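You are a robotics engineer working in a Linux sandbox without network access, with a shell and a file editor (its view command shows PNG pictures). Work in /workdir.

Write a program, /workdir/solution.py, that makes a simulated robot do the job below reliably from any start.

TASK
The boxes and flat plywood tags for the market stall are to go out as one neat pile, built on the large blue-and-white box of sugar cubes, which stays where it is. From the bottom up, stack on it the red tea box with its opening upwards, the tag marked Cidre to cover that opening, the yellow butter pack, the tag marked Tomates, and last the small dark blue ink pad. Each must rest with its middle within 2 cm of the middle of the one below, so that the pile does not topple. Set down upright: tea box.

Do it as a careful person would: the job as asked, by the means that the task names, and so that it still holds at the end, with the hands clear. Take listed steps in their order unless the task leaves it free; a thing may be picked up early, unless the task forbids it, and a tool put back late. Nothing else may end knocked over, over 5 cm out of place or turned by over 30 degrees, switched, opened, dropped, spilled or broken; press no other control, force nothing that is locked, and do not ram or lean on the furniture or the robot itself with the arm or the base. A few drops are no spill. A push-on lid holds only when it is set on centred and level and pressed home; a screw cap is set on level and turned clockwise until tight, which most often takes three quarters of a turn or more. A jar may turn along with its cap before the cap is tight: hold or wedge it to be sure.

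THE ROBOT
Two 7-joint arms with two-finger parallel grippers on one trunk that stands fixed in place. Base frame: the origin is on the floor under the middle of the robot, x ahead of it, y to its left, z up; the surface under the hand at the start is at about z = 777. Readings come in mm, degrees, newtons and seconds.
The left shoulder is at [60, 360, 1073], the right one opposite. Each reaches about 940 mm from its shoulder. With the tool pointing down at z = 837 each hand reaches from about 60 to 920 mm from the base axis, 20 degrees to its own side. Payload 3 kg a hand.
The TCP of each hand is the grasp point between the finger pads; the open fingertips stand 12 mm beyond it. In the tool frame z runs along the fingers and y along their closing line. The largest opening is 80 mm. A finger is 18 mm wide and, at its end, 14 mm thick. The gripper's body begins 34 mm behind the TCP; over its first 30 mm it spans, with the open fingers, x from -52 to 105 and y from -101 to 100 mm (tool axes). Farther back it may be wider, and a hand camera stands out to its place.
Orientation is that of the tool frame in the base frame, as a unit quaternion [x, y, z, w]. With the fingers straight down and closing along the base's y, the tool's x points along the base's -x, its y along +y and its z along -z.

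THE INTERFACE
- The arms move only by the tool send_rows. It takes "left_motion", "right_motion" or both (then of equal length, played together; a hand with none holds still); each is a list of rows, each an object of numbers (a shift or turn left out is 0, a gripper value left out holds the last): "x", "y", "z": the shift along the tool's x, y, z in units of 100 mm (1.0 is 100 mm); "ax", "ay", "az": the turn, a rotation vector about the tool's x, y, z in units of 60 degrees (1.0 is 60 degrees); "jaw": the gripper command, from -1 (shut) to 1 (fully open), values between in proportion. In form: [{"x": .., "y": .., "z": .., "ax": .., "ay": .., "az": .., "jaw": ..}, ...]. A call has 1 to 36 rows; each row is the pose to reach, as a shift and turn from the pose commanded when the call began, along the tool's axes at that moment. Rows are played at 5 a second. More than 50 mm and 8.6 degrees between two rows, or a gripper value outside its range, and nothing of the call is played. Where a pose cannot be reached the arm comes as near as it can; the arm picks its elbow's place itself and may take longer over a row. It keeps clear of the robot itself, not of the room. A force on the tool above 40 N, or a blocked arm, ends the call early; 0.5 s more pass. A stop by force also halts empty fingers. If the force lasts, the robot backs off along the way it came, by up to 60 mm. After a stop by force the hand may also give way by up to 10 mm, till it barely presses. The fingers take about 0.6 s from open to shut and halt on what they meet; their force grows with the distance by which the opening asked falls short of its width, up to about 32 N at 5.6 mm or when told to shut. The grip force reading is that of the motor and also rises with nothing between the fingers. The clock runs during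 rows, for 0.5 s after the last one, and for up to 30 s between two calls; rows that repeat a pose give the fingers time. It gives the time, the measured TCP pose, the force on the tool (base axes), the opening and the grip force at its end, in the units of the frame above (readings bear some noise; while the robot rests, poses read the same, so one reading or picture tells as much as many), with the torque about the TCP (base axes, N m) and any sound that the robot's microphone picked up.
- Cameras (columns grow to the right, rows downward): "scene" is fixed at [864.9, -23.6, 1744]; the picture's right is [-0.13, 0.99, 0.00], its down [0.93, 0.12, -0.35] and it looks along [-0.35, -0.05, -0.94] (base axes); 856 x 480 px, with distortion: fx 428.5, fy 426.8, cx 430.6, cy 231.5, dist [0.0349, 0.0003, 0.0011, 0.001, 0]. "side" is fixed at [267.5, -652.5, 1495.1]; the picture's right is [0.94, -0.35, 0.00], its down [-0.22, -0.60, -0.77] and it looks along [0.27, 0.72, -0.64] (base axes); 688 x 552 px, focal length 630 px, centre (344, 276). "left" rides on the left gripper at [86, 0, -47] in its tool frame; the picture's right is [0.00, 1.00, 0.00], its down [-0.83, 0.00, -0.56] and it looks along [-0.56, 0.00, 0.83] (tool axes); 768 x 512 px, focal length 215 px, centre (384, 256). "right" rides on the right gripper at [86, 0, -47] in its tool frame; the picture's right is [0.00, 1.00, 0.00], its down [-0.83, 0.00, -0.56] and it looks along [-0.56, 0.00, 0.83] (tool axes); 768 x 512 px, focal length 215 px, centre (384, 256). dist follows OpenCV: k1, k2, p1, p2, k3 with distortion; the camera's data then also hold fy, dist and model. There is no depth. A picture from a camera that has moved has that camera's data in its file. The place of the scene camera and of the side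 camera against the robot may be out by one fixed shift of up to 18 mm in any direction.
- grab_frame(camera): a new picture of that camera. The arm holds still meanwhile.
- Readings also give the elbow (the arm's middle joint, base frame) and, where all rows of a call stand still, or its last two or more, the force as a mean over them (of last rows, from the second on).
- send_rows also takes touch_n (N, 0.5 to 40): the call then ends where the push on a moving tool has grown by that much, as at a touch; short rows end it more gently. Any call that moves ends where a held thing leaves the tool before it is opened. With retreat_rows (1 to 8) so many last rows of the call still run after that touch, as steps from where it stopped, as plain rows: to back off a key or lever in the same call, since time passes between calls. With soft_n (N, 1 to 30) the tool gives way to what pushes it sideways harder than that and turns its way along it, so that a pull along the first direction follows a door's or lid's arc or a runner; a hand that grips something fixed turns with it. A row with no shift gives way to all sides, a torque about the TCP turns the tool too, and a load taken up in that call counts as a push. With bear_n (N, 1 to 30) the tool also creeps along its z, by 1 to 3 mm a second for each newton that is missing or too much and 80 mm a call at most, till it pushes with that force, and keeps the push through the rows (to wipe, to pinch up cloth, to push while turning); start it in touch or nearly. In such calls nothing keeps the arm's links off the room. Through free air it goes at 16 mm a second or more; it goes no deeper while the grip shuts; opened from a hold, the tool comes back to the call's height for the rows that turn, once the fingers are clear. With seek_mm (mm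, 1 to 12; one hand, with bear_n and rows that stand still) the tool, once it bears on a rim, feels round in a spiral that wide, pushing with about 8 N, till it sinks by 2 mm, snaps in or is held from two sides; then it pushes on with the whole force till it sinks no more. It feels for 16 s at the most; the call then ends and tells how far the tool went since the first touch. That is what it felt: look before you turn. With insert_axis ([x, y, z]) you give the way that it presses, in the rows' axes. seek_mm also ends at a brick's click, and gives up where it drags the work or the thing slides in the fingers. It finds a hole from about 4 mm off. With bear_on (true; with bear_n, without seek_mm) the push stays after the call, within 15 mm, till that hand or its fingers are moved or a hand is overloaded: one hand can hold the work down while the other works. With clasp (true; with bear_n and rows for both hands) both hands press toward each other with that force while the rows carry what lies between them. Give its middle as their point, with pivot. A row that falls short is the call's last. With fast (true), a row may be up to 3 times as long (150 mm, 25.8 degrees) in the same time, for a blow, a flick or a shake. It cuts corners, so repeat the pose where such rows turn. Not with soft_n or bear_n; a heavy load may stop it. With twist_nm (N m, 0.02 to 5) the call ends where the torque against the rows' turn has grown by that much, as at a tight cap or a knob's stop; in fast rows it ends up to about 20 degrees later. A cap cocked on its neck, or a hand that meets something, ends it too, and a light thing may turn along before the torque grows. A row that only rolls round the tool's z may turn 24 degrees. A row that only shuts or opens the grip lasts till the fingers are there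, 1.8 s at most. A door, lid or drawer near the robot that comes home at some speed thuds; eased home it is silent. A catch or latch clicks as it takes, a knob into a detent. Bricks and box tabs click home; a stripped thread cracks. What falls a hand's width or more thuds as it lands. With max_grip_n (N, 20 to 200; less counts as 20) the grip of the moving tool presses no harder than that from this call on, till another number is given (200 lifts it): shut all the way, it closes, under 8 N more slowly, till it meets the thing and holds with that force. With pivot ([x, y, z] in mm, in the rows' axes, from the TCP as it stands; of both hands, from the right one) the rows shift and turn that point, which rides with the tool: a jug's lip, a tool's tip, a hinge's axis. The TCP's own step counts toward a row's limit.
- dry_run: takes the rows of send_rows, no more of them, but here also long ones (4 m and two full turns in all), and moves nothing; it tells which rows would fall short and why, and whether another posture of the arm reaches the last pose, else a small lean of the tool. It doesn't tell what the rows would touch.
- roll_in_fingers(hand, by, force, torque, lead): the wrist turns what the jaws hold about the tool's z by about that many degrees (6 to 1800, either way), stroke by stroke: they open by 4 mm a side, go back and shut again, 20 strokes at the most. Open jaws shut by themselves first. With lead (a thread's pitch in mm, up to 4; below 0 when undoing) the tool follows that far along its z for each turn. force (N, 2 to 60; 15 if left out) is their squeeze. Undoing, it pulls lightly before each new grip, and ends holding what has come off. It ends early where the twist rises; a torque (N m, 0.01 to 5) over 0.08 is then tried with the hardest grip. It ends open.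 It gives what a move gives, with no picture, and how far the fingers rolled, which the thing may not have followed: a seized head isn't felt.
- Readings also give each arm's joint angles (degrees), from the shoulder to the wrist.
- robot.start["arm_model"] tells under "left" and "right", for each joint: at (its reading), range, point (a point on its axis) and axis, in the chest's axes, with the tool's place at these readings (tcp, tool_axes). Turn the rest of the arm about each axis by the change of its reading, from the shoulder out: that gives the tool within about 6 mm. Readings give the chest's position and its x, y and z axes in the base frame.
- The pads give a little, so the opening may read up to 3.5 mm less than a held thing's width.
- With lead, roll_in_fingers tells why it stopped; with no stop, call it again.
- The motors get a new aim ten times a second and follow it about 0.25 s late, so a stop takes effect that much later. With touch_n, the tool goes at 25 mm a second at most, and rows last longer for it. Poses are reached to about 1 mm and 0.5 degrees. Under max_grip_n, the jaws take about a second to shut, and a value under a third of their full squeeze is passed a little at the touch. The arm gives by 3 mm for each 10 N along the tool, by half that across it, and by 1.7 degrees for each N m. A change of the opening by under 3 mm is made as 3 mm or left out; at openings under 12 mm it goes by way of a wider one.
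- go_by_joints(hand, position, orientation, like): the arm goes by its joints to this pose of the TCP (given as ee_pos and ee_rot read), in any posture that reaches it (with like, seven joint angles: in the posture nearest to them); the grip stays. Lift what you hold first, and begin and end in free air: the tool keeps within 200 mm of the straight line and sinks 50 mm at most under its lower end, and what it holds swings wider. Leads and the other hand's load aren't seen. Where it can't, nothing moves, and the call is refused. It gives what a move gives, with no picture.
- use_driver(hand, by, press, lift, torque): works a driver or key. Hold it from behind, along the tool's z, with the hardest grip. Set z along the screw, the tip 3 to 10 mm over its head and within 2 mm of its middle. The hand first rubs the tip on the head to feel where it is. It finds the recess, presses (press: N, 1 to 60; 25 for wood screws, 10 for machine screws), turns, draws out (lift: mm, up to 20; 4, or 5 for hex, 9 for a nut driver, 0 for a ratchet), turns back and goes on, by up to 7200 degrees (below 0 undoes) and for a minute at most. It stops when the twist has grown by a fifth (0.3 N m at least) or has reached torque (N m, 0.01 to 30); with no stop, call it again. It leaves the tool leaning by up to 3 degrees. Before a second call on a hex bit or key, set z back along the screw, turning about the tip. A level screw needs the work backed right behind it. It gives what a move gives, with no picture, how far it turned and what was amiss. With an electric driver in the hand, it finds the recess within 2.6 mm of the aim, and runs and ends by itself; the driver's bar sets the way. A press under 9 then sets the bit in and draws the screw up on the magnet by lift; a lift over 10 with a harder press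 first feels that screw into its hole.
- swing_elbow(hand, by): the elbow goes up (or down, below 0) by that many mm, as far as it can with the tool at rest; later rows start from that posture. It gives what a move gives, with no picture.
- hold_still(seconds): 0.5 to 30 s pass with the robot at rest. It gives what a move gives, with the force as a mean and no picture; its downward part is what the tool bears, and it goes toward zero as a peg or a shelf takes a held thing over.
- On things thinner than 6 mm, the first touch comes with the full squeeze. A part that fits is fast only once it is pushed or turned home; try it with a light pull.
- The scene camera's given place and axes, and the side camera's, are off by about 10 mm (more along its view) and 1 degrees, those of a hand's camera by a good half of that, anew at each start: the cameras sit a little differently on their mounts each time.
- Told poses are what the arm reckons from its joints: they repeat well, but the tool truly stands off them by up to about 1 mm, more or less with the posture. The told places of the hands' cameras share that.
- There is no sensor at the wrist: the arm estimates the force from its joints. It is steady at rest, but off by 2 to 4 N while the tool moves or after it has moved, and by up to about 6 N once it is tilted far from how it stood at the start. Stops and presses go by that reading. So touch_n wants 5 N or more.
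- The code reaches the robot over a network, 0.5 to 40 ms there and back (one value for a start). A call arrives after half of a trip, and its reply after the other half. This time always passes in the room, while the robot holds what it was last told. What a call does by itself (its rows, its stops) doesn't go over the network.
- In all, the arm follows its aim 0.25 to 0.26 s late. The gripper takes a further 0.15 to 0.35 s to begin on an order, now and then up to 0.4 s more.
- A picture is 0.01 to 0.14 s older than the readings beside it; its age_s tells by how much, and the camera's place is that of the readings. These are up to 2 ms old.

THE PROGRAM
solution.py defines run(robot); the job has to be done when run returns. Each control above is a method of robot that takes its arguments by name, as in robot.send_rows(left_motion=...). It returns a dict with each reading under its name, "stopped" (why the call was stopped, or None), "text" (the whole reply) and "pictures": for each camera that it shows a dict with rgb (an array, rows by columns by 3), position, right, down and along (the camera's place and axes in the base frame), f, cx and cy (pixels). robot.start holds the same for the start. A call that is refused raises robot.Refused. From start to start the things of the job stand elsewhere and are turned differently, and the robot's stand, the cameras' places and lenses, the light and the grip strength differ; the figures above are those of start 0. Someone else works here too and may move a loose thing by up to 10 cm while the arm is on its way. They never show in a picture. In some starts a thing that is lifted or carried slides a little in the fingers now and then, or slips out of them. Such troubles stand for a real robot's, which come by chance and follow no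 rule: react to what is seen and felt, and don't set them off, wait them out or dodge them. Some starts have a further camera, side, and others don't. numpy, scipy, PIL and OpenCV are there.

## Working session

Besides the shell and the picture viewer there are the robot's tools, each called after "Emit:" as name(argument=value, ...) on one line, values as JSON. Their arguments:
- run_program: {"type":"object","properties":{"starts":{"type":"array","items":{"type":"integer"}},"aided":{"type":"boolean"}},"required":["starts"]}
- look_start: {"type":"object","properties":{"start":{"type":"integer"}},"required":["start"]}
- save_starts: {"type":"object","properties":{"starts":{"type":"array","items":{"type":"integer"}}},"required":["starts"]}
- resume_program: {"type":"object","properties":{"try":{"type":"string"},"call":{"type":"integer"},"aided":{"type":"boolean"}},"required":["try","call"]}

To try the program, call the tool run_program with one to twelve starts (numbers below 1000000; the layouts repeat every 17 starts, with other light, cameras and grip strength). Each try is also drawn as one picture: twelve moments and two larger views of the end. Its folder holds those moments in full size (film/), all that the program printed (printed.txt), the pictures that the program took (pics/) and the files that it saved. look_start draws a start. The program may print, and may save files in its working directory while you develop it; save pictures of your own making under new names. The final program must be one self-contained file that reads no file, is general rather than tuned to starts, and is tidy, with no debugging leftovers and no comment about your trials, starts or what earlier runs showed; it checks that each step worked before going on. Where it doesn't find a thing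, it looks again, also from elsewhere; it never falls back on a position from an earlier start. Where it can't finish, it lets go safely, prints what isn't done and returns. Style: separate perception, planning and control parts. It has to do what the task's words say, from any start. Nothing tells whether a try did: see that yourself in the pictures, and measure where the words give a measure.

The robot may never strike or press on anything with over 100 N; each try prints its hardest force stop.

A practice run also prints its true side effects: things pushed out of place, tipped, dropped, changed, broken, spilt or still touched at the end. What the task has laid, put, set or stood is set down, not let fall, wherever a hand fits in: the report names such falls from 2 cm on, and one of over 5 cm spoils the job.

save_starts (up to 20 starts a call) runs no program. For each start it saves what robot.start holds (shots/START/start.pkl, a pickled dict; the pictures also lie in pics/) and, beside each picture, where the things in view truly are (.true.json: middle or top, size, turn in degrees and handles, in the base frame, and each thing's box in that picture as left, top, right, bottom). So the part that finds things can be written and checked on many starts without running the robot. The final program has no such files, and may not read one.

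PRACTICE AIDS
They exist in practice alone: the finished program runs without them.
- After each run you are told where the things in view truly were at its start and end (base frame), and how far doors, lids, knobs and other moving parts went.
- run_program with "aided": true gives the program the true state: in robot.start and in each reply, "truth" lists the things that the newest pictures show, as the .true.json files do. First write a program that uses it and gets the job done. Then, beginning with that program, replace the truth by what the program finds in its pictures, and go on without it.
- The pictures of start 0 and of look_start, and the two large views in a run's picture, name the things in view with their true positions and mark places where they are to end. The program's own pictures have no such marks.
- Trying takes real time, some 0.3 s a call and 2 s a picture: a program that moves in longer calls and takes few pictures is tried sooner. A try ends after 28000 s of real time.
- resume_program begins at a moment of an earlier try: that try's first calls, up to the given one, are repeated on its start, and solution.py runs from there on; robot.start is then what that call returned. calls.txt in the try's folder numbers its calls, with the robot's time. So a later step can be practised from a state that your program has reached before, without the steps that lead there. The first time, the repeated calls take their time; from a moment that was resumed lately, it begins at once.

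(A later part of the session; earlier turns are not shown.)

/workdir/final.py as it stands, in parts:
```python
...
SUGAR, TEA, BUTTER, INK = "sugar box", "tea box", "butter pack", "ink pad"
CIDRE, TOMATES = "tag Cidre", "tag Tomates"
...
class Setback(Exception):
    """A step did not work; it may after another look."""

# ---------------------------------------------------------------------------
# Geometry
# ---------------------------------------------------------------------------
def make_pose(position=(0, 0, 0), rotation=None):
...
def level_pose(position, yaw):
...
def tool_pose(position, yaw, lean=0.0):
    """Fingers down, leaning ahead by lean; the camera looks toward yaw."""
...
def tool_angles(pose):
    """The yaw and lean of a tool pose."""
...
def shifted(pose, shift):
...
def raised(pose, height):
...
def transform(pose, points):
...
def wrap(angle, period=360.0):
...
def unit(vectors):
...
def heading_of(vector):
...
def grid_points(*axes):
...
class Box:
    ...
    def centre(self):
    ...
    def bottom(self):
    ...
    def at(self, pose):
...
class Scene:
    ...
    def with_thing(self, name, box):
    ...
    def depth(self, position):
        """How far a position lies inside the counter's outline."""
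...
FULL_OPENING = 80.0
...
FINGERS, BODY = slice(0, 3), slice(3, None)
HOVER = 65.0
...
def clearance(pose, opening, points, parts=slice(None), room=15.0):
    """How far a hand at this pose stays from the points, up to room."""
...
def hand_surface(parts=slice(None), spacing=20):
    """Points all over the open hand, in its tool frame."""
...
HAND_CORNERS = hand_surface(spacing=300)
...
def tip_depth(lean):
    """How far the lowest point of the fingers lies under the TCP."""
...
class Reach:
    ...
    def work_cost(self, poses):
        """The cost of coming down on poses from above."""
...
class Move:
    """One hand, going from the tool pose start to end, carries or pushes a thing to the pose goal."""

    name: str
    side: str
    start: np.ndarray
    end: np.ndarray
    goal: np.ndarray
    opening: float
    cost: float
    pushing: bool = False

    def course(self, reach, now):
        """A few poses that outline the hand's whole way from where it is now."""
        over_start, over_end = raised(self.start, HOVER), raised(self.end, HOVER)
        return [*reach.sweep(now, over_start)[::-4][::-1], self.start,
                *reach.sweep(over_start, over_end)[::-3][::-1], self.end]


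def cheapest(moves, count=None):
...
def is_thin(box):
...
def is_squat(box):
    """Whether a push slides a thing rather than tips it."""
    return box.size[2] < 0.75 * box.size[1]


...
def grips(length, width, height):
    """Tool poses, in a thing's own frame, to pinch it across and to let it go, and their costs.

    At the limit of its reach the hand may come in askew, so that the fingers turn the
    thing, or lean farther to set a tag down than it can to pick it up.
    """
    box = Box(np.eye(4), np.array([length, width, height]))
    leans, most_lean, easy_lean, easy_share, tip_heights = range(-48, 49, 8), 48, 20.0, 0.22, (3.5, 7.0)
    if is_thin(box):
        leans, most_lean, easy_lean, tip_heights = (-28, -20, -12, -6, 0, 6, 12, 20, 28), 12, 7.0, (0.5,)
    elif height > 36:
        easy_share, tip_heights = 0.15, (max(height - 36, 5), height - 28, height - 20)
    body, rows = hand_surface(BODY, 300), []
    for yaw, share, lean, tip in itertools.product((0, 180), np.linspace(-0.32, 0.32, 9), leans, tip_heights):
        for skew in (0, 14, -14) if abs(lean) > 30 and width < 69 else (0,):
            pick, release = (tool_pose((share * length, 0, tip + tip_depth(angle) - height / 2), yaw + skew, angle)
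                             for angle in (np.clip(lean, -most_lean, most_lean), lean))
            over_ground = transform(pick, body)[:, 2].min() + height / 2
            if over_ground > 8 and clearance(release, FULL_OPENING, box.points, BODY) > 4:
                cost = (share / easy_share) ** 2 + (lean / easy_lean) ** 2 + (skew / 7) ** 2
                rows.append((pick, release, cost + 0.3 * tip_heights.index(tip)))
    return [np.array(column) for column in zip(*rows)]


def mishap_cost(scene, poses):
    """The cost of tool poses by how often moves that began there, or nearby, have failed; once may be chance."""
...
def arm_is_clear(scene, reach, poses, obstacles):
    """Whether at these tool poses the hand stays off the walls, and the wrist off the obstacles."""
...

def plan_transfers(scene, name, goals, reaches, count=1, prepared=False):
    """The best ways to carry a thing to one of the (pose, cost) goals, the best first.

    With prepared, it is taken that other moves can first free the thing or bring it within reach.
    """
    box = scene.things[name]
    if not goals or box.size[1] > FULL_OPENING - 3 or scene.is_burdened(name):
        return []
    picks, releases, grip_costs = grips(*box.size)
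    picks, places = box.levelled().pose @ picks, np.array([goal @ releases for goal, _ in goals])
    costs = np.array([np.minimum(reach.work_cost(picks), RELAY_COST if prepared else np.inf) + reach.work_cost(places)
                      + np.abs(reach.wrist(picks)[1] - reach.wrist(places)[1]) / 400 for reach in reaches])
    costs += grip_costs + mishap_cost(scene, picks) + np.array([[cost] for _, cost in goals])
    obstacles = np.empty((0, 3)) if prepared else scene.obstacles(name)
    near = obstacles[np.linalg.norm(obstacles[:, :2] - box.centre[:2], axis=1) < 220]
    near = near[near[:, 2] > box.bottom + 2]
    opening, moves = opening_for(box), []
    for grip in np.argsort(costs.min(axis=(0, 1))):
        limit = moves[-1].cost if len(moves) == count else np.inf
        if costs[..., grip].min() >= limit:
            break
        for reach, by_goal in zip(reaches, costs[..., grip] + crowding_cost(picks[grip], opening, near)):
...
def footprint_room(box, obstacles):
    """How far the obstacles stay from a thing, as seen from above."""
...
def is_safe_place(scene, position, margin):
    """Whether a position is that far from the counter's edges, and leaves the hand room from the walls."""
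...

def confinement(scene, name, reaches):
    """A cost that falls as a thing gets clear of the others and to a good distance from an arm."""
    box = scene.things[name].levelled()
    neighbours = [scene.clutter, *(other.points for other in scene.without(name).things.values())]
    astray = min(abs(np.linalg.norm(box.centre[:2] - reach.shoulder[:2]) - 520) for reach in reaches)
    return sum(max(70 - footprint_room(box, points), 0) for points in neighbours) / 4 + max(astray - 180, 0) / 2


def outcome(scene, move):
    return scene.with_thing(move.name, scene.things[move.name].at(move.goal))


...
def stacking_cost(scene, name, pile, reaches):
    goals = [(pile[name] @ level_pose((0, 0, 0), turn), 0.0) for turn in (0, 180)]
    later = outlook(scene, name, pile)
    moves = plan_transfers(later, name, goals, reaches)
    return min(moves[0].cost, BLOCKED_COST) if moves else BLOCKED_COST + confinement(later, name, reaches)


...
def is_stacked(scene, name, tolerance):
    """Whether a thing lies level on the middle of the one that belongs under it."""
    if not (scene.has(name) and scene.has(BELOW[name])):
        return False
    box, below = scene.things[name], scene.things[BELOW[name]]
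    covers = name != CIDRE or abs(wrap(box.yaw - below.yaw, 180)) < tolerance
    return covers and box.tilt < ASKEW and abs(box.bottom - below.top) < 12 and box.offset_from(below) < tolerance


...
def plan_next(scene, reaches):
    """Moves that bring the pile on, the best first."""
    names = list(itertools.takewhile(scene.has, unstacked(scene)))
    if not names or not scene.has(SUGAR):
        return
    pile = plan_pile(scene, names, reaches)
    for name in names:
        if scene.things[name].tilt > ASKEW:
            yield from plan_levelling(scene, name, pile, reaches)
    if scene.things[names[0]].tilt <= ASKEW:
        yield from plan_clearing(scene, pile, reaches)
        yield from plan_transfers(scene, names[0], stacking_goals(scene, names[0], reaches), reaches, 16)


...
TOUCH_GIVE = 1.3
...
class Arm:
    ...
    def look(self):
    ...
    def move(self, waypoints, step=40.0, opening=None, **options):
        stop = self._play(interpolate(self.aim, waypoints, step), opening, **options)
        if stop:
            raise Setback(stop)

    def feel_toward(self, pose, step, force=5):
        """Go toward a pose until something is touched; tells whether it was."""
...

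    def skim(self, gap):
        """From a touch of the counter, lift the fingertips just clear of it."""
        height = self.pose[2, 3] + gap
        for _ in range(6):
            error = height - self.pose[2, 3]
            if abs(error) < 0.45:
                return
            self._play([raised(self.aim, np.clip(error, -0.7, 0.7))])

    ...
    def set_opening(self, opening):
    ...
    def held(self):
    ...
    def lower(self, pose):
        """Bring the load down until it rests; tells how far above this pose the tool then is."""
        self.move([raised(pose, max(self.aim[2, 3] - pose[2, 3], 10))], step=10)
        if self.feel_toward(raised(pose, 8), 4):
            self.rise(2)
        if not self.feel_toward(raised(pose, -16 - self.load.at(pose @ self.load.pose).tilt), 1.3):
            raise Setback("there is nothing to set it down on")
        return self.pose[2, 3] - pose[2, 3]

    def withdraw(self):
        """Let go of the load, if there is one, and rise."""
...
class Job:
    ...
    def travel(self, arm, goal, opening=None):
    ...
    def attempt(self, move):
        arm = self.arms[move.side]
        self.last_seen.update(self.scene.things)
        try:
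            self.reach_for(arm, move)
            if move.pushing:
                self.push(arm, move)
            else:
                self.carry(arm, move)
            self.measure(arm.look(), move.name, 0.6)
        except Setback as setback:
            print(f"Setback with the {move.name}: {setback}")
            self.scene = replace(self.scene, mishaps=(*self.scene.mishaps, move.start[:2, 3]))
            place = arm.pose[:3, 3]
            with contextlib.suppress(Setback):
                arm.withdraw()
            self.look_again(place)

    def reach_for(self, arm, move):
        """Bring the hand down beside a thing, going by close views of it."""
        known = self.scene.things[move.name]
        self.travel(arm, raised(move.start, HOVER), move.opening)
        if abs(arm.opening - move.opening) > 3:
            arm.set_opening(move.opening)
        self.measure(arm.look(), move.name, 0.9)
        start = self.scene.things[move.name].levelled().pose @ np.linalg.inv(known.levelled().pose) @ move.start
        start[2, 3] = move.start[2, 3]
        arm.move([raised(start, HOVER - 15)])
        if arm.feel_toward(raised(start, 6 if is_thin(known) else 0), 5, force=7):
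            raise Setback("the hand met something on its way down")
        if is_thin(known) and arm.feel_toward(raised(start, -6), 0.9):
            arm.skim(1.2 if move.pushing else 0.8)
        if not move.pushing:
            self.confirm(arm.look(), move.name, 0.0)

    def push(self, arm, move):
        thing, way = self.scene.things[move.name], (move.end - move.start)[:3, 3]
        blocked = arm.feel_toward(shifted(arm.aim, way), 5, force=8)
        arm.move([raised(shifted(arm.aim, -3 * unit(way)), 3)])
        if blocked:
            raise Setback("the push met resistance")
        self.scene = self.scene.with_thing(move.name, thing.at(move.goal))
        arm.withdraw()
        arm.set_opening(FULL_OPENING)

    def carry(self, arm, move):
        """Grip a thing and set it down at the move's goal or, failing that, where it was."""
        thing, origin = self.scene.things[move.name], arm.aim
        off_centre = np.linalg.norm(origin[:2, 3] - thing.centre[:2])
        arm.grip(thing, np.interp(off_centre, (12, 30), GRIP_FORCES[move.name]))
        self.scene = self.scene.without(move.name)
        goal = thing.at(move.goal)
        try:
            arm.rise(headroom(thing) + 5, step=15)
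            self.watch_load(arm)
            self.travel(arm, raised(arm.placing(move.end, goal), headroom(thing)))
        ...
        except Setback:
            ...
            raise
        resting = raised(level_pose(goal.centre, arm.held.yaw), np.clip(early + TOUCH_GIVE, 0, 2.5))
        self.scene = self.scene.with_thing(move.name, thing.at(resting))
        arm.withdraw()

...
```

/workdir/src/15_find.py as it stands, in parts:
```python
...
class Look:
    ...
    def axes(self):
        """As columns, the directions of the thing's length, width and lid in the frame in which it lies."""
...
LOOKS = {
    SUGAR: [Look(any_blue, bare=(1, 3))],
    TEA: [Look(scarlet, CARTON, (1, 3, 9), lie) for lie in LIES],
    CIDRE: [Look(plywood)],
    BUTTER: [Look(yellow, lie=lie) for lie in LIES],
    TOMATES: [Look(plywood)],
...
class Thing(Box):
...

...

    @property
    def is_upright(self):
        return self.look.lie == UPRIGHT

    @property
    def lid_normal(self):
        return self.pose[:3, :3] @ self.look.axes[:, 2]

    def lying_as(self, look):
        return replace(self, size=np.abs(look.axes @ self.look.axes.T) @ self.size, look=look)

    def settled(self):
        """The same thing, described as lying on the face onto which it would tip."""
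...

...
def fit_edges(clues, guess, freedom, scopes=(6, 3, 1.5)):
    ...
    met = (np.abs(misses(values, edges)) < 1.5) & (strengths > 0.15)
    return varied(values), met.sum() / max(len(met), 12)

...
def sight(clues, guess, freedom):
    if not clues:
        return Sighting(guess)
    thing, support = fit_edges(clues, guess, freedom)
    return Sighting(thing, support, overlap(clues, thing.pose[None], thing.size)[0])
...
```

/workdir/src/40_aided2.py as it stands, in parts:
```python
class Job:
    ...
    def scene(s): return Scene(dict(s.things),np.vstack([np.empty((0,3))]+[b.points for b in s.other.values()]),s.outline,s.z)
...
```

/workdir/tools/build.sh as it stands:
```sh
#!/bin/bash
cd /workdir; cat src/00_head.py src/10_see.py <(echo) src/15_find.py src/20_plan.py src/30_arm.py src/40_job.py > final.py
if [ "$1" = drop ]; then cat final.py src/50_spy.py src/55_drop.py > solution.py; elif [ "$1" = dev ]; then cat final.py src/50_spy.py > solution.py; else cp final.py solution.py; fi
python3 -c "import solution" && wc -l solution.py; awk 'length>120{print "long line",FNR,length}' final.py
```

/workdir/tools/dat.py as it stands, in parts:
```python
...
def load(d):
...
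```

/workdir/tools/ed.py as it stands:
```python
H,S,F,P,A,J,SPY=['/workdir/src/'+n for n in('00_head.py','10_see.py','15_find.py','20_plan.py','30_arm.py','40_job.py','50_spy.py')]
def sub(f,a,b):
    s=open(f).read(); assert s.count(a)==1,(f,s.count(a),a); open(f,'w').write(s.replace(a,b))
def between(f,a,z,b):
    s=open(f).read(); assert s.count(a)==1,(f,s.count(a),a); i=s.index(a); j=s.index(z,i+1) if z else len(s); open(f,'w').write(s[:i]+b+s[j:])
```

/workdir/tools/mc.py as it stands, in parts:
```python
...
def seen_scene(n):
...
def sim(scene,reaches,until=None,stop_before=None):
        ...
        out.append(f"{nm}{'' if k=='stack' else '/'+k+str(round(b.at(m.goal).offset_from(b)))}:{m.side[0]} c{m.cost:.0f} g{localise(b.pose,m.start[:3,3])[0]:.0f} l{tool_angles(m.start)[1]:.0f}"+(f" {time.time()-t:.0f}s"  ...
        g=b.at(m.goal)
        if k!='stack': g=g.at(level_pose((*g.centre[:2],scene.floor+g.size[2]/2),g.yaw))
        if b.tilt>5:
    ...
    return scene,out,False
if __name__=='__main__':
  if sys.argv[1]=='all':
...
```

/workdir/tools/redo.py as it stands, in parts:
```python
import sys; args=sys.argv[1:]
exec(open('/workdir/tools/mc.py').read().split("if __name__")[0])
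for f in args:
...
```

View /workdir/viz/m.png

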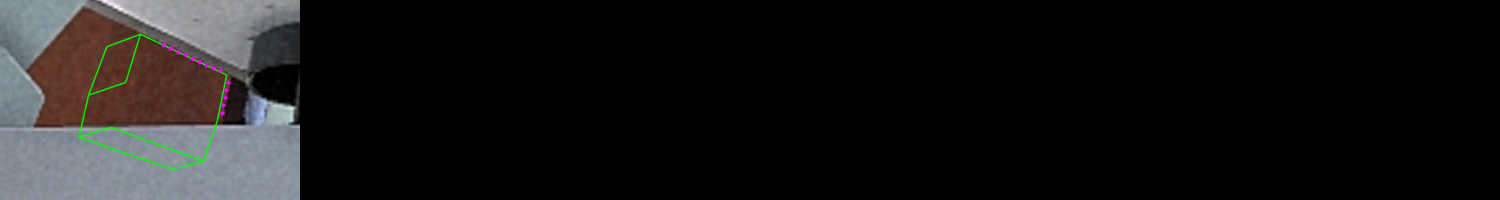

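```bash
cd /workdir && cat > /tmp/e5.py <<'E'
exec(open('/workdir/tools/ed.py').read())
sub(F,'''    if not clues:
        return
    yaws''','''    if len(clues) < 3:
        return
    yaws''')
sub(F,"met.sum() / max(len(met), 12)","met.sum() / max(len(met), 12 * len(clues))")
# ---- planning
sub(P,'''    """One hand, going from the tool pose start to end, carries or pushes a thing to the pose goal."""
''','''    """One hand, going from the tool pose start to end, carries or pushes a thing to the pose goal.

    A push that is not straight passes the tool poses in via.
    """
''')
sub(P,'''    pushing: bool = False
''','''    pushing: bool = False
    via: tuple = ()
''')
sub(P,"return box.size[2] < 0.75 * box.size[1]","return box.size[2] < 0.9 * box.size[:2].min()")
sub(P,'''            pick, release = (tool_pose((share * length, 0, tip + tip_depth(angle) - height / 2), yaw + skew, angle)
''','''            pick, release = (tool_pose((share * span, 0, tip + tip_depth(angle) - height / 2), yaw + skew, angle)
''')
sub(P,"    body, rows = hand_surface(BODY, 300), []","    body, span, rows = hand_surface(BODY, 300), max(length, 40), []")
sub(P,'''def plan_transfers(''','''def can_set_down(box, goals, places):
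    """Whether at each goal's tool poses the hand comes from above and stays over the thing's bottom."""
    bottoms = np.array([[box.at(goal).bottom] for goal, _ in goals])
    lowest = places[..., 2, 3] + (places[..., 2, :3] @ HAND_CORNERS.T).min(axis=-1)
    return (places[..., 2, 2] < -0.6) & (lowest > bottoms + (0 if is_thin(box) else 3))


def plan_transfers(''')
sub(P,"box.size[1] > FULL_OPENING - 3 or","box.size[1] > FULL_OPENING - 5 + is_thin(box) * 2 or")
sub(P,'''    obstacles = np.empty((0, 3)) if prepared''','''    costs[:, ~can_set_down(box, goals, places)] = np.inf
    obstacles = np.empty((0, 3)) if prepared''')
sub(P,'''def confinement(''','''def roomy_places(scene, name, reaches):
    """(place, cost) for a few places on the counter that are open all round and handy for an arm."""
    places = scene.things[name].centre[:2] + grid_points(*[np.arange(-420, 421, 60)] * 2)
    rooms = cKDTree(scene.obstacles(name)[::5, :2]).query(places)[0]
    astray = np.min([np.abs(np.linalg.norm(places - reach.shoulder[:2], axis=1) - 520) for reach in reaches], axis=0)
    costs = (np.maximum(190 - rooms, 0) / 70) ** 2 + (astray / 150) ** 2
    return sorted(((place, cost) for place, room, cost in zip(places, rooms, costs)
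                   if room > 80 and is_safe_place(scene, place, 70)), key=lambda spot: spot[1])[:8]


def turnovers(scene, name, reaches, count):
    """Ways to set a toppled thing down turned by a quarter: upright if it can be, or else on its end."""
    box, goals, places = scene.things[name], [], roomy_places(scene, name, reaches)
    for yaw, pitch in itertools.product(range(0, 360, 30), (90, -90)):
        turned = box.at(make_pose(rotation=Rotation.from_euler("ZY", (yaw, pitch), degrees=True)))
        if turned.settled().is_upright or turned.settled().is_on_end:
            for place, cost in places:
                lid_away = 1 + turned.lid_normal[:2] @ unit(place)
                goals.append((shifted(turned.pose, (*place, scene.floor - turned.bottom)), cost + 2 * lid_away ** 2))
    return plan_transfers(scene, name, goals, reaches, count)


def rolls(scene, name, reaches):
    """Ways to lift the upper rim of an open box that lies on its side, until it tips onto its base."""
    box, obstacles = scene.things[name], scene.obstacles(name)
    heading, (_, width, height) = heading_of(-box.lid_normal), box.size
    hinge = level_pose((*box.centre[:2], box.bottom), heading) @ make_pose((width / 2, 0, 0))
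    swings = [hinge @ make_pose(rotation=Rotation.from_euler("y", angle, degrees=True)) for angle in range(0, 91, 15)]
    goal = swings[-1] @ np.linalg.inv(hinge) @ box.pose
    if footprint_room(box.at(goal).settled(), obstacles) < 8 or scene.depth(goal[:3, 3]) < 30:
        return
    places = [transform(hinge, np.array([-width - 22, 0, 0.78 * height]))]
    places += [transform(swing, np.array([-width, 0, 0.9 * height])) - (0, 0, 0.12 * height) for swing in swings[:5]]
    for (turn, lean), skew in itertools.product(((0, 36), (180, -36), (0, 24), (180, -24)), (0, 25, -25)):
        path = np.array([tool_pose(place, heading + turn + skew, lean) for place in places])
        if min(clearance(pose, 0, obstacles) for pose in path) > 3.5:
            for reach in (reach for reach in reaches if arm_is_clear(scene, reach, path, obstacles)):
                cost = reach.work_cost(path).max() + mishap_cost(scene, path[0]) + (36 - abs(lean) + abs(skew)) / 12
                yield Move(name, reach.side, path[0], path[-1], goal, 0, cost, True, tuple(path[1:-1]))


def plan_steps(scene, name, goals, reaches, count=1):
    """The best ways to carry a thing to one of the goals or, if it has toppled, to set it right."""
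    box = scene.things[name]
    if box.is_upright:
        return plan_transfers(scene, name, goals, reaches, count)
    if name == TEA and box.is_on_side:
        return cheapest(rolls(scene, name, reaches), count)
    return [replace(move, cost=move.cost / 3) for move in turnovers(scene, name, reaches, count)]


def confinement(''')
sub(P,"    moves = plan_transfers(later, name, goals, reaches)","    moves = plan_steps(later, name, goals, reaches)")
sub(P,"        yield from plan_transfers(scene, names[0], stacking_goals","        yield from plan_steps(scene, names[0], stacking_goals")
sub(P,'''    covers = name != CIDRE or abs(wrap(box.yaw - below.yaw, 180)) < tolerance
    return covers and box.tilt''','''    if name == TEA and not box.is_upright or name == CIDRE and abs(wrap(box.yaw - below.yaw, 180)) > tolerance:
        return False
    return box.tilt''')
sub(F,'''    @property
    def lid_normal''','''    @property
    def is_on_end(self):
        return self.look.axes[2, 0] != 0

    @property
    def is_on_side(self):
        return self.look.axes[2, 1] != 0

    @property
    def lid_normal''')
sub(P,"scene.things[move.name].at(move.goal))","scene.things[move.name].at(move.goal).settled())")
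# ---- control
sub(H,'''# ---------------------------------------------------------------------------
# Geometry''','''class Collision(Setback):
    """A hand was stopped where the way was thought to be free."""


# ---------------------------------------------------------------------------
# Geometry''')
sub(A,'''        if stop:
            raise Setback(stop)

    def feel_toward''','''        if stop:
            raise Collision(stop) if "force" in stop else Setback(stop)

    def feel_toward''')
sub(A,"self.load.at(pose @ self.load.pose).tilt), 1.3)","self.load.at(pose @ self.load.pose).settled().tilt), 1.3)")
sub(J,'''            self.scene = replace(self.scene, mishaps=(*self.scene.mishaps, move.start[:2, 3]))
''','''            mishaps = (move.start[:2, 3],) * (6 if isinstance(setback, Collision) else 1)
            self.scene = replace(self.scene, mishaps=self.scene.mishaps + mishaps)
''')
sub(J,'''        self.travel(arm, raised(move.start, HOVER), move.opening)
        if abs(arm.opening - move.opening) > 3:
            arm.set_opening(move.opening)
''','''        self.travel(arm, raised(move.start, HOVER + 35), move.opening)
        if abs(arm.opening - move.opening) > 3:
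            arm.set_opening(move.opening)
        arm.descend(raised(move.start, HOVER))
''')
sub(J,'''        arm.move([raised(start, HOVER - 15)])
        if arm.feel_toward(raised(start, 6 if is_thin(known) else 0), 5, force=7):
            raise Setback("the hand met something on its way down")
''','''        arm.descend(raised(start, HOVER - 15))
        arm.descend(raised(start, 6 if is_thin(known) else 0))
''')
sub(A,'''    def skim(''','''    def descend(self, pose):
        if self.feel_toward(pose, 5, force=7):
            raise Setback("the hand met something on its way down")

    def skim(''')
between(J,"    def push(self","    def carry(",'''    def push(self, arm, move):
        origin = arm.aim
        ways = [(pose - move.start)[:3, 3] for pose in (*move.via, move.end)]
        blocked = any(arm.feel_toward(shifted(origin, way), 5, force=8) for way in ways)
        arm.move([raised(shifted(arm.aim, -3 * unit(ways[0])), 3)])
        if blocked:
            raise Setback("the push met resistance")
        self.scene = outcome(self.scene, move)
        arm.withdraw()
        arm.set_opening(FULL_OPENING)

''')
sub(J,"        goal = thing.at(move.goal)\n","        goal = thing.at(move.goal).settled()\n")
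sub(J,'''        resting = raised(level_pose(goal.centre, arm.held.yaw), np.clip(early + TOUCH_GIVE, 0, 2.5))
        self.scene = self.scene.with_thing(move.name, thing.at(resting))''','''        resting = level_pose(goal.centre, goal.yaw + wrap(tool_angles(arm.pose)[0] - goal.yaw, 90))
        self.scene = self.scene.with_thing(move.name, goal.at(raised(resting, np.clip(early + TOUCH_GIVE, 0, 2.5))))''')
M='/workdir/tools/mc.py'
sub(M,"        g=b.at(m.goal)\n","        g=b.at(m.goal).settled()\n        if g.look!=b.look: out[-1]+=' =>%s'%(g.look.lie,)\n")
E
python3 /tmp/e5.py; tools/build.sh; grep -ho 'Setback with the [a-zA-Z ]*: stopped.*' runs/01[2-6]*/printed.txt | sed 's/.*hand): //; s/[0-9]\+/N/g' | cut -c1-150| sort | uniq -c; cat > tools/mctop.py <<'E'
import sys; args=sys.argv[1:]
exec(open('/workdir/tools/mc.py').read().split("if __name__")[0])
rng=np.random.default_rng(int(args[0])); ok=tot=0
for s in ONE[int(args[1])::2]:
    sc0,R=seen_scene(s)
    for name in (TEA,BUTTER,INK):
        if name!=TEA: sc0,_,good=sim(sc0,R,stop_before=name)
        b=sc0.things[name]; su=sc0.things[SUGAR]
        b=b.lying_as(LOOKS[name][rng.choice({TEA:[2,2,2,4],BUTTER:[1,2,4],INK:[1]}[name])])
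        near=lambda g:unit((g.centre-su.centre)[:2])@unit((b.centre-su.centre)[:2])>.7
        for _ in range(1500):
            g=b.at(level_pose((*su.centre[:2]+rng.uniform(-200,200,2),sc0.floor+b.size[2]/2),su.yaw+180*rng.integers(2)+rng.normal()*(8 if name==TEA else 30)))
            if near(g) and 0<footprint_room(g,sc0.obstacles(name)) and footprint_room(g,su.points)<50 and (name!=TEA or g.lid_normal@unit(g.centre-su.centre)>.7): break
        else: continue
        if sc0.depth(g.centre)<20: continue
        sc=sc0.with_thing(name,g); _,out,good=sim(sc,R,until=name); tot+=1; ok+=good
        if not good: pickle.dump((s,name,{k:(b.pose,b.size,LOOKS[k].index(b.look)) for k,b in _.things.items()}),open(f'/tmp/fail_top_{s}_{name[:3]}.pkl','wb'))
        print(s,name[:3],g.look.lie,' | '.join(out),flush=True)
print(ok,tot)
E
(timeout 560 python3 tools/mctop.py 1 0 > /tmp/a.txt 2>&1 & timeout 560 python3 tools/mctop.py 1 1 > /tmp/b.txt 2>&1; wait); cut -c1-260 /tmp/a.txt /tmp/b.txt
```

```text
2037 solution.py
     15 the force on the tool passed its limit at N N (the readings are from after the stop); the commanded pose is now the measured one
     43 the held thing left the tool; the commanded pose is now the measured one
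102 tea (90, 0) NOPLAN
102 but (90, 0) NOPLAN
102 ink (180, 0) ink/move240:r c2 g21 l-40 =>(0, -90) | ink/move216:l c4 g-13 l40 7s =>(0, 0) | ink:r c0 g0 l0
104 tea (90, 0) NOPLAN
104 but (90, 0) but/move60:r c2 g0 l40 =>(0, 90) | but/move306:l c2 g0 l40 =>(0, 0) | but:r c0 g0 l0
104 ink (180, 0) ink/move216:r c5 g28 l-48 29s =>(0, -90) | ink/move0:l c4 g-13 l48 8s =>(0, 0) | ink:r c0 g0 l0
89 tea (90, 0) tea/push80:l c41 g-100 l0 6s | tea/push40:l c29 g-15 l0 11s | NOPLAN
89 but (180, 0) Tom/move71:l c5 g0 l0 48s | but/move60:l c4 g-24 l-40 14s =>(0, 90) | but/move0:l c3 g0 l40 4s =>(0, 0) | but:l c0 g0 l0
89 ink (180, 0) ink/move134:l c2 g14 l-40 =>(0, -90) | ink/move180:l c4 g-13 l40 5s =>(0, 0) | ink:l c0 g0 l0
91 tea (90, 0) tea/push120:l c6 g86 l12 4s | ink/push40:l c4 g58 l0 17s | tea/push72:l c0 g-0 l36 12s =>(0, 0) | NOPLAN
91 but (0, 90) but/move302:r c5 g0 l0 4s | but/move216:l c3 g0 l40 27s =>(0, 0) | but:r c0 g0 l8
91 ink (180, 0) ink/move190:r c3 g-28 l-40 9s =>(0, 90) | ink/move0:l c4 g13 l40 8s =>(0, 0) | ink:r c1 g7 l8
93 tea (0, 90) tea/move56:l c8 g0 l16 5s | tea/move384:l c5 g0 l40 17s =>(0, 0) | tea:r c2 g0 l-8
93 but (0, 90) but/move146:r c26 g-6 l32 5s | but/move269:r c5 g0 l0 | but/move268:l c3 g0 l40 23s =>(0, 0) | but:r c1 g0 l0
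93 ink (180, 0) ink/move134:l c3 g28 l-40 10s =>(0, -90) | ink/move0:l c4 g-13 l40 7s =>(0, 0) | ink:r c0 g0 l0
95 tea (90, 0) tea/push140:l c31 g87 l24 | tea/push80:l c7 g-77 l0 8s | tea/push71:l c1 g0 l-24 =>(0, 0) | Tom/move71:l c2 g-8 l0 | tea:l c2 g0 l0
95 but (90, 0) but/move300:l c3 g-24 l-48 23s =>(0, 90) | but/move484:l c2 g0 l40 =>(0, 0) | but:l c0 g0 l-8
95 ink (180, 0) ink/move190:l c2 g-14 l-48 8s =>(0, 90) | ink/move0:r c4 g13 l40 8s =>(0, 0) | ink:l c0 g0 l0
97 tea (90, 0) tea/push60:l c4 g-0 l0 7s | but/move103:l c2 g0 l0 8s | Cid/move79:r c3 g0 l0 9s | ink/move125:r c3 g0 l-16 10s | tea/push71:l c0 g-0 l-36 =>(0, 0) | tea:l c4 g0 l8
97 but (90, 0) but/move420:l c2 g-16 l-40 =>(0, 90) | but/move25:l c4 g0 l0 4s | but/move60:l c2 g3 l40 =>(0, 0) | but:l c0 g0 l0
97 ink (180, 0) ink/move103:r c5 g14 l8 24s | ink/move484:l c2 g-21 l-40 =>(0, 90) | ink/move35:l c5 g0 l0 5s | ink/move85:l c4 g13 l40 5s =>(0, 0) | ink:l c0 g0 l0
103 tea (90, 0) tea/push100:l c5 g86 l0 6s | ink/push20:r c4 g0 l12 9s | tea/push71:l c0 g-0 l-36 =>(0, 0) | tea:l c7 g0 l-16
103 but (0, 90) but/move120:l c7 g13 l48 8s =>(0, 0) | but:l c1 g0 l-16
103 ink (180, 0) ink/move240:l c2 g-14 l-40 =>(0, 90) | ink/move0:r c4 g13 l40 8s =>(0, 0) | ink:l c1 g0 l-8
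105 tea (0, 90) ink/push100:l c5 g63 l0 10s | tea/move134:l c3 g13 l40 9s =>(0, 0) | tea:r c1 g0 l0
105 but (180, 0) but/move60:r c3 g-16 l-40 10s =>(0, 90) | but/move134:l c4 g0 l40 7s =>(0, 0) | but:r c0 g0 l0
105 ink (180, 0) ink/move146:r c4 g0 l0 17s | ink/move0:r c3 g-14 l-48 26s =>(0, 90) | ink/move50:r c5 g0 l0 5s | ink/move60:r c4 g13 l40 5s =>(0, 0) | ink:r c0 g0 l0
107 tea (90, 0) tea/push60:l c11 g101 l0 7s | Cid/push60:l c3 g-63 l0 12s | tea/push72:l c2 g-0 l36 =>(0, 0) | tea:l c2 g11 l16
107 but (0, 90) but/move135:r c7 g-3 l-32 8s | but/move60:l c2 g0 l40 5s =>(0, 0) | but:r c0 g0 l0
107 ink (180, 0) ink/move120:l c2 g14 l-40 =>(0, -90) | ink/move0:l c4 g-13 l48 9s =>(0, 0) | ink:r c0 g0 l0
92 tea (90, 0) tea/push40:r c91 g35 l12 9s | NOPLAN
92 but (0, 90) but/move215:r c4 g-3 l8 6s | but/move85:l c2 g0 l40 23s =>(0, 0) | but:r c0 g0 l0
92 ink (180, 0) ink/move134:l c2 g-14 l-40 =>(0, 90) | ink/move0:l c4 g13 l40 8s =>(0, 0) | ink:r c0 g0 l0
94 tea (90, 0) tea/push60:l c4 g15 l0 7s | but/move50:l c2 g8 l-8 10s | tea/push71:l c0 g-0 l36 =>(0, 0) | tea:l c3 g0 l8
94 but (180, 0) but/move424:l c3 g-23 l-40 16s =>(0, 90) | but/move141:l c4 g0 l0 4s | but/move134:l c3 g0 l40 =>(0, 0) | but:l c0 g0 l0
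94 ink (180, 0) ink/move190:l c3 g28 l-48 14s =>(0, -90) | ink/move0:r c4 g-13 l40 8s =>(0, 0) | ink:l c0 g0 l0
96 tea (90, 0) tea/push60:l c4 g0 l0 7s | tea/push71:l c0 g0 l-36 =>(0, 0) | tea:l c2 g0 l0
96 but (180, 0) but/move350:l c3 g16 l-40 13s =>(0, -90) | but/move0:l c2 g0 l40 =>(0, 0) | but:l c0 g0 l0
96 ink (180, 0) ink/move120:r c2 g-14 l-40 15s =>(0, 90) | ink/move0:r c4 g13 l40 7s =>(0, 0) | ink:l c0 g0 l0
98 tea (0, 90) tea/move391:l c6 g0 l16 | tea/move247:l c3 g6 l-48 =>(0, 0) | tea:l c3 g0 l0
98 but (90, 0) but/move190:l c2 g0 l40 =>(0, 90) | but/move134:r c2 g0 l40 =>(0, 0) | but:l c0 g0 l0
98 ink (180, 0) ink/move150:l c4 g-7 l0 7s | ink/move300:l c2 g-14 l-40 =>(0, 90) | ink/move0:r c4 g13 l40 8s =>(0, 0) | ink:l c0 g0 l0
100 tea (90, 0) tea/push100:l c43 g-100 l0 | tea/push60:l c5 g0 l0 | tea/push71:l c2 g0 l-24 =>(0, 0) | tea:l c3 g0 l0
100 but (90, 0) but/move60:r c2 g0 l40 =>(0, -90) | but/move0:r c2 g0 l40 =>(0, 0) | but:l c0 g0 l0
100 ink (180, 0) ink/move247:l c2 g28 l-40 =>(0, -90) | ink/move60:r c4 g-13 l40 8s =>(0, 0) | ink:l c0 g0 l0
23 24
```

```bash
cd /workdir && sed -i 's/Box(\*v)/Box(*v[:2])/' tools/showfail.py; python3 tools/showfail.py top_102_tea top_104_tea top_89_tea; cp viz/a.png viz/b.png; python3 tools/showfail.py top_92_tea top_91_tea top_102_but; python3 -c "
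import cv2,numpy as np; cv2.imwrite('viz/m.png',np.vstack([cv2.imread('viz/b.png'),cv2.imread('viz/a.png')]))"; python3 /tmp/dbg.py top_102_tea top_104_tea | cut -c1-130
```

```text
Traceback (most recent call last):
  File "/tmp/dbg.py", line 5, in <module>
    s,name,T=pickle.load(open(f'/tmp/fail_{f}.pkl','rb')); sc,R=seen_scene(s); sc=replace(sc,things={k:Thing(*v[:2],LOOKS[k][0]) for k,v in T.items()})
                                                                                                       ~~~~~^^^^^^^^^^^^^^^^^^^^
TypeError: Thing.__init__() missing 1 required positional argument: 'look'
```

View /workdir/viz/m.png

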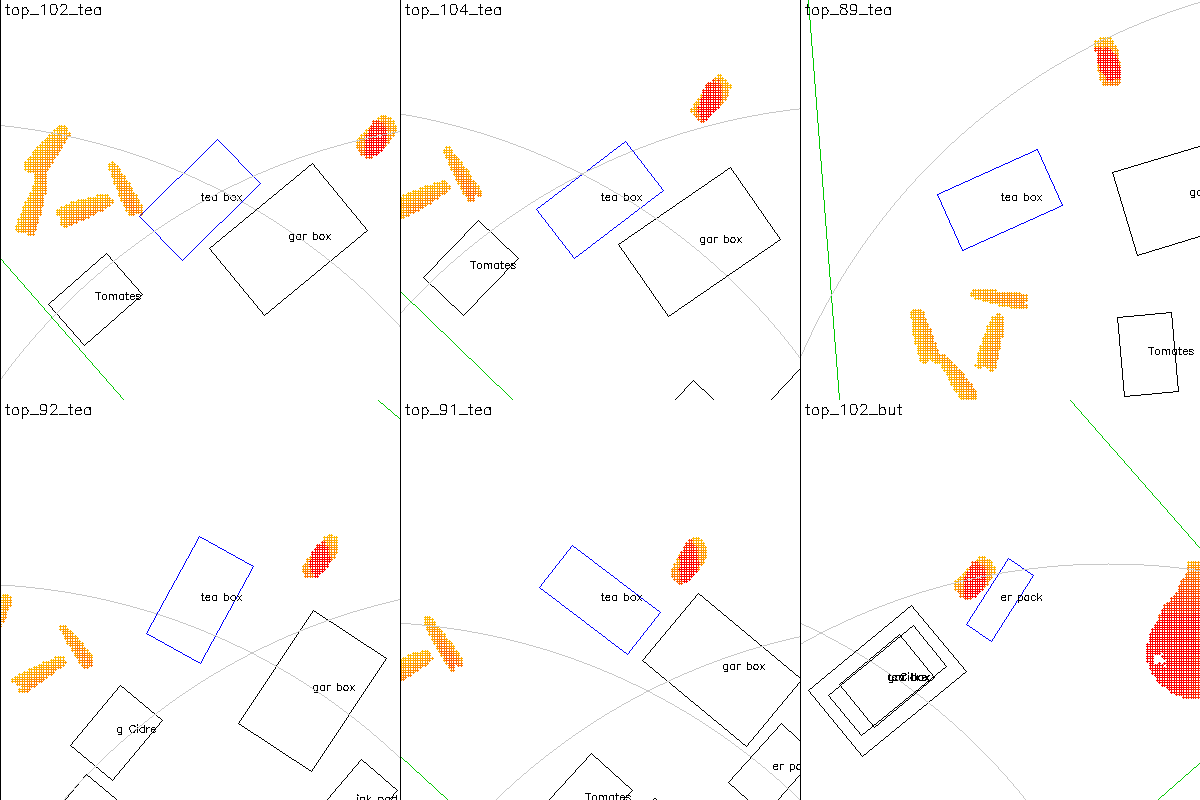

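```bash
cd /workdir && tools/build.sh drop
```

```text
2124 solution.py
```

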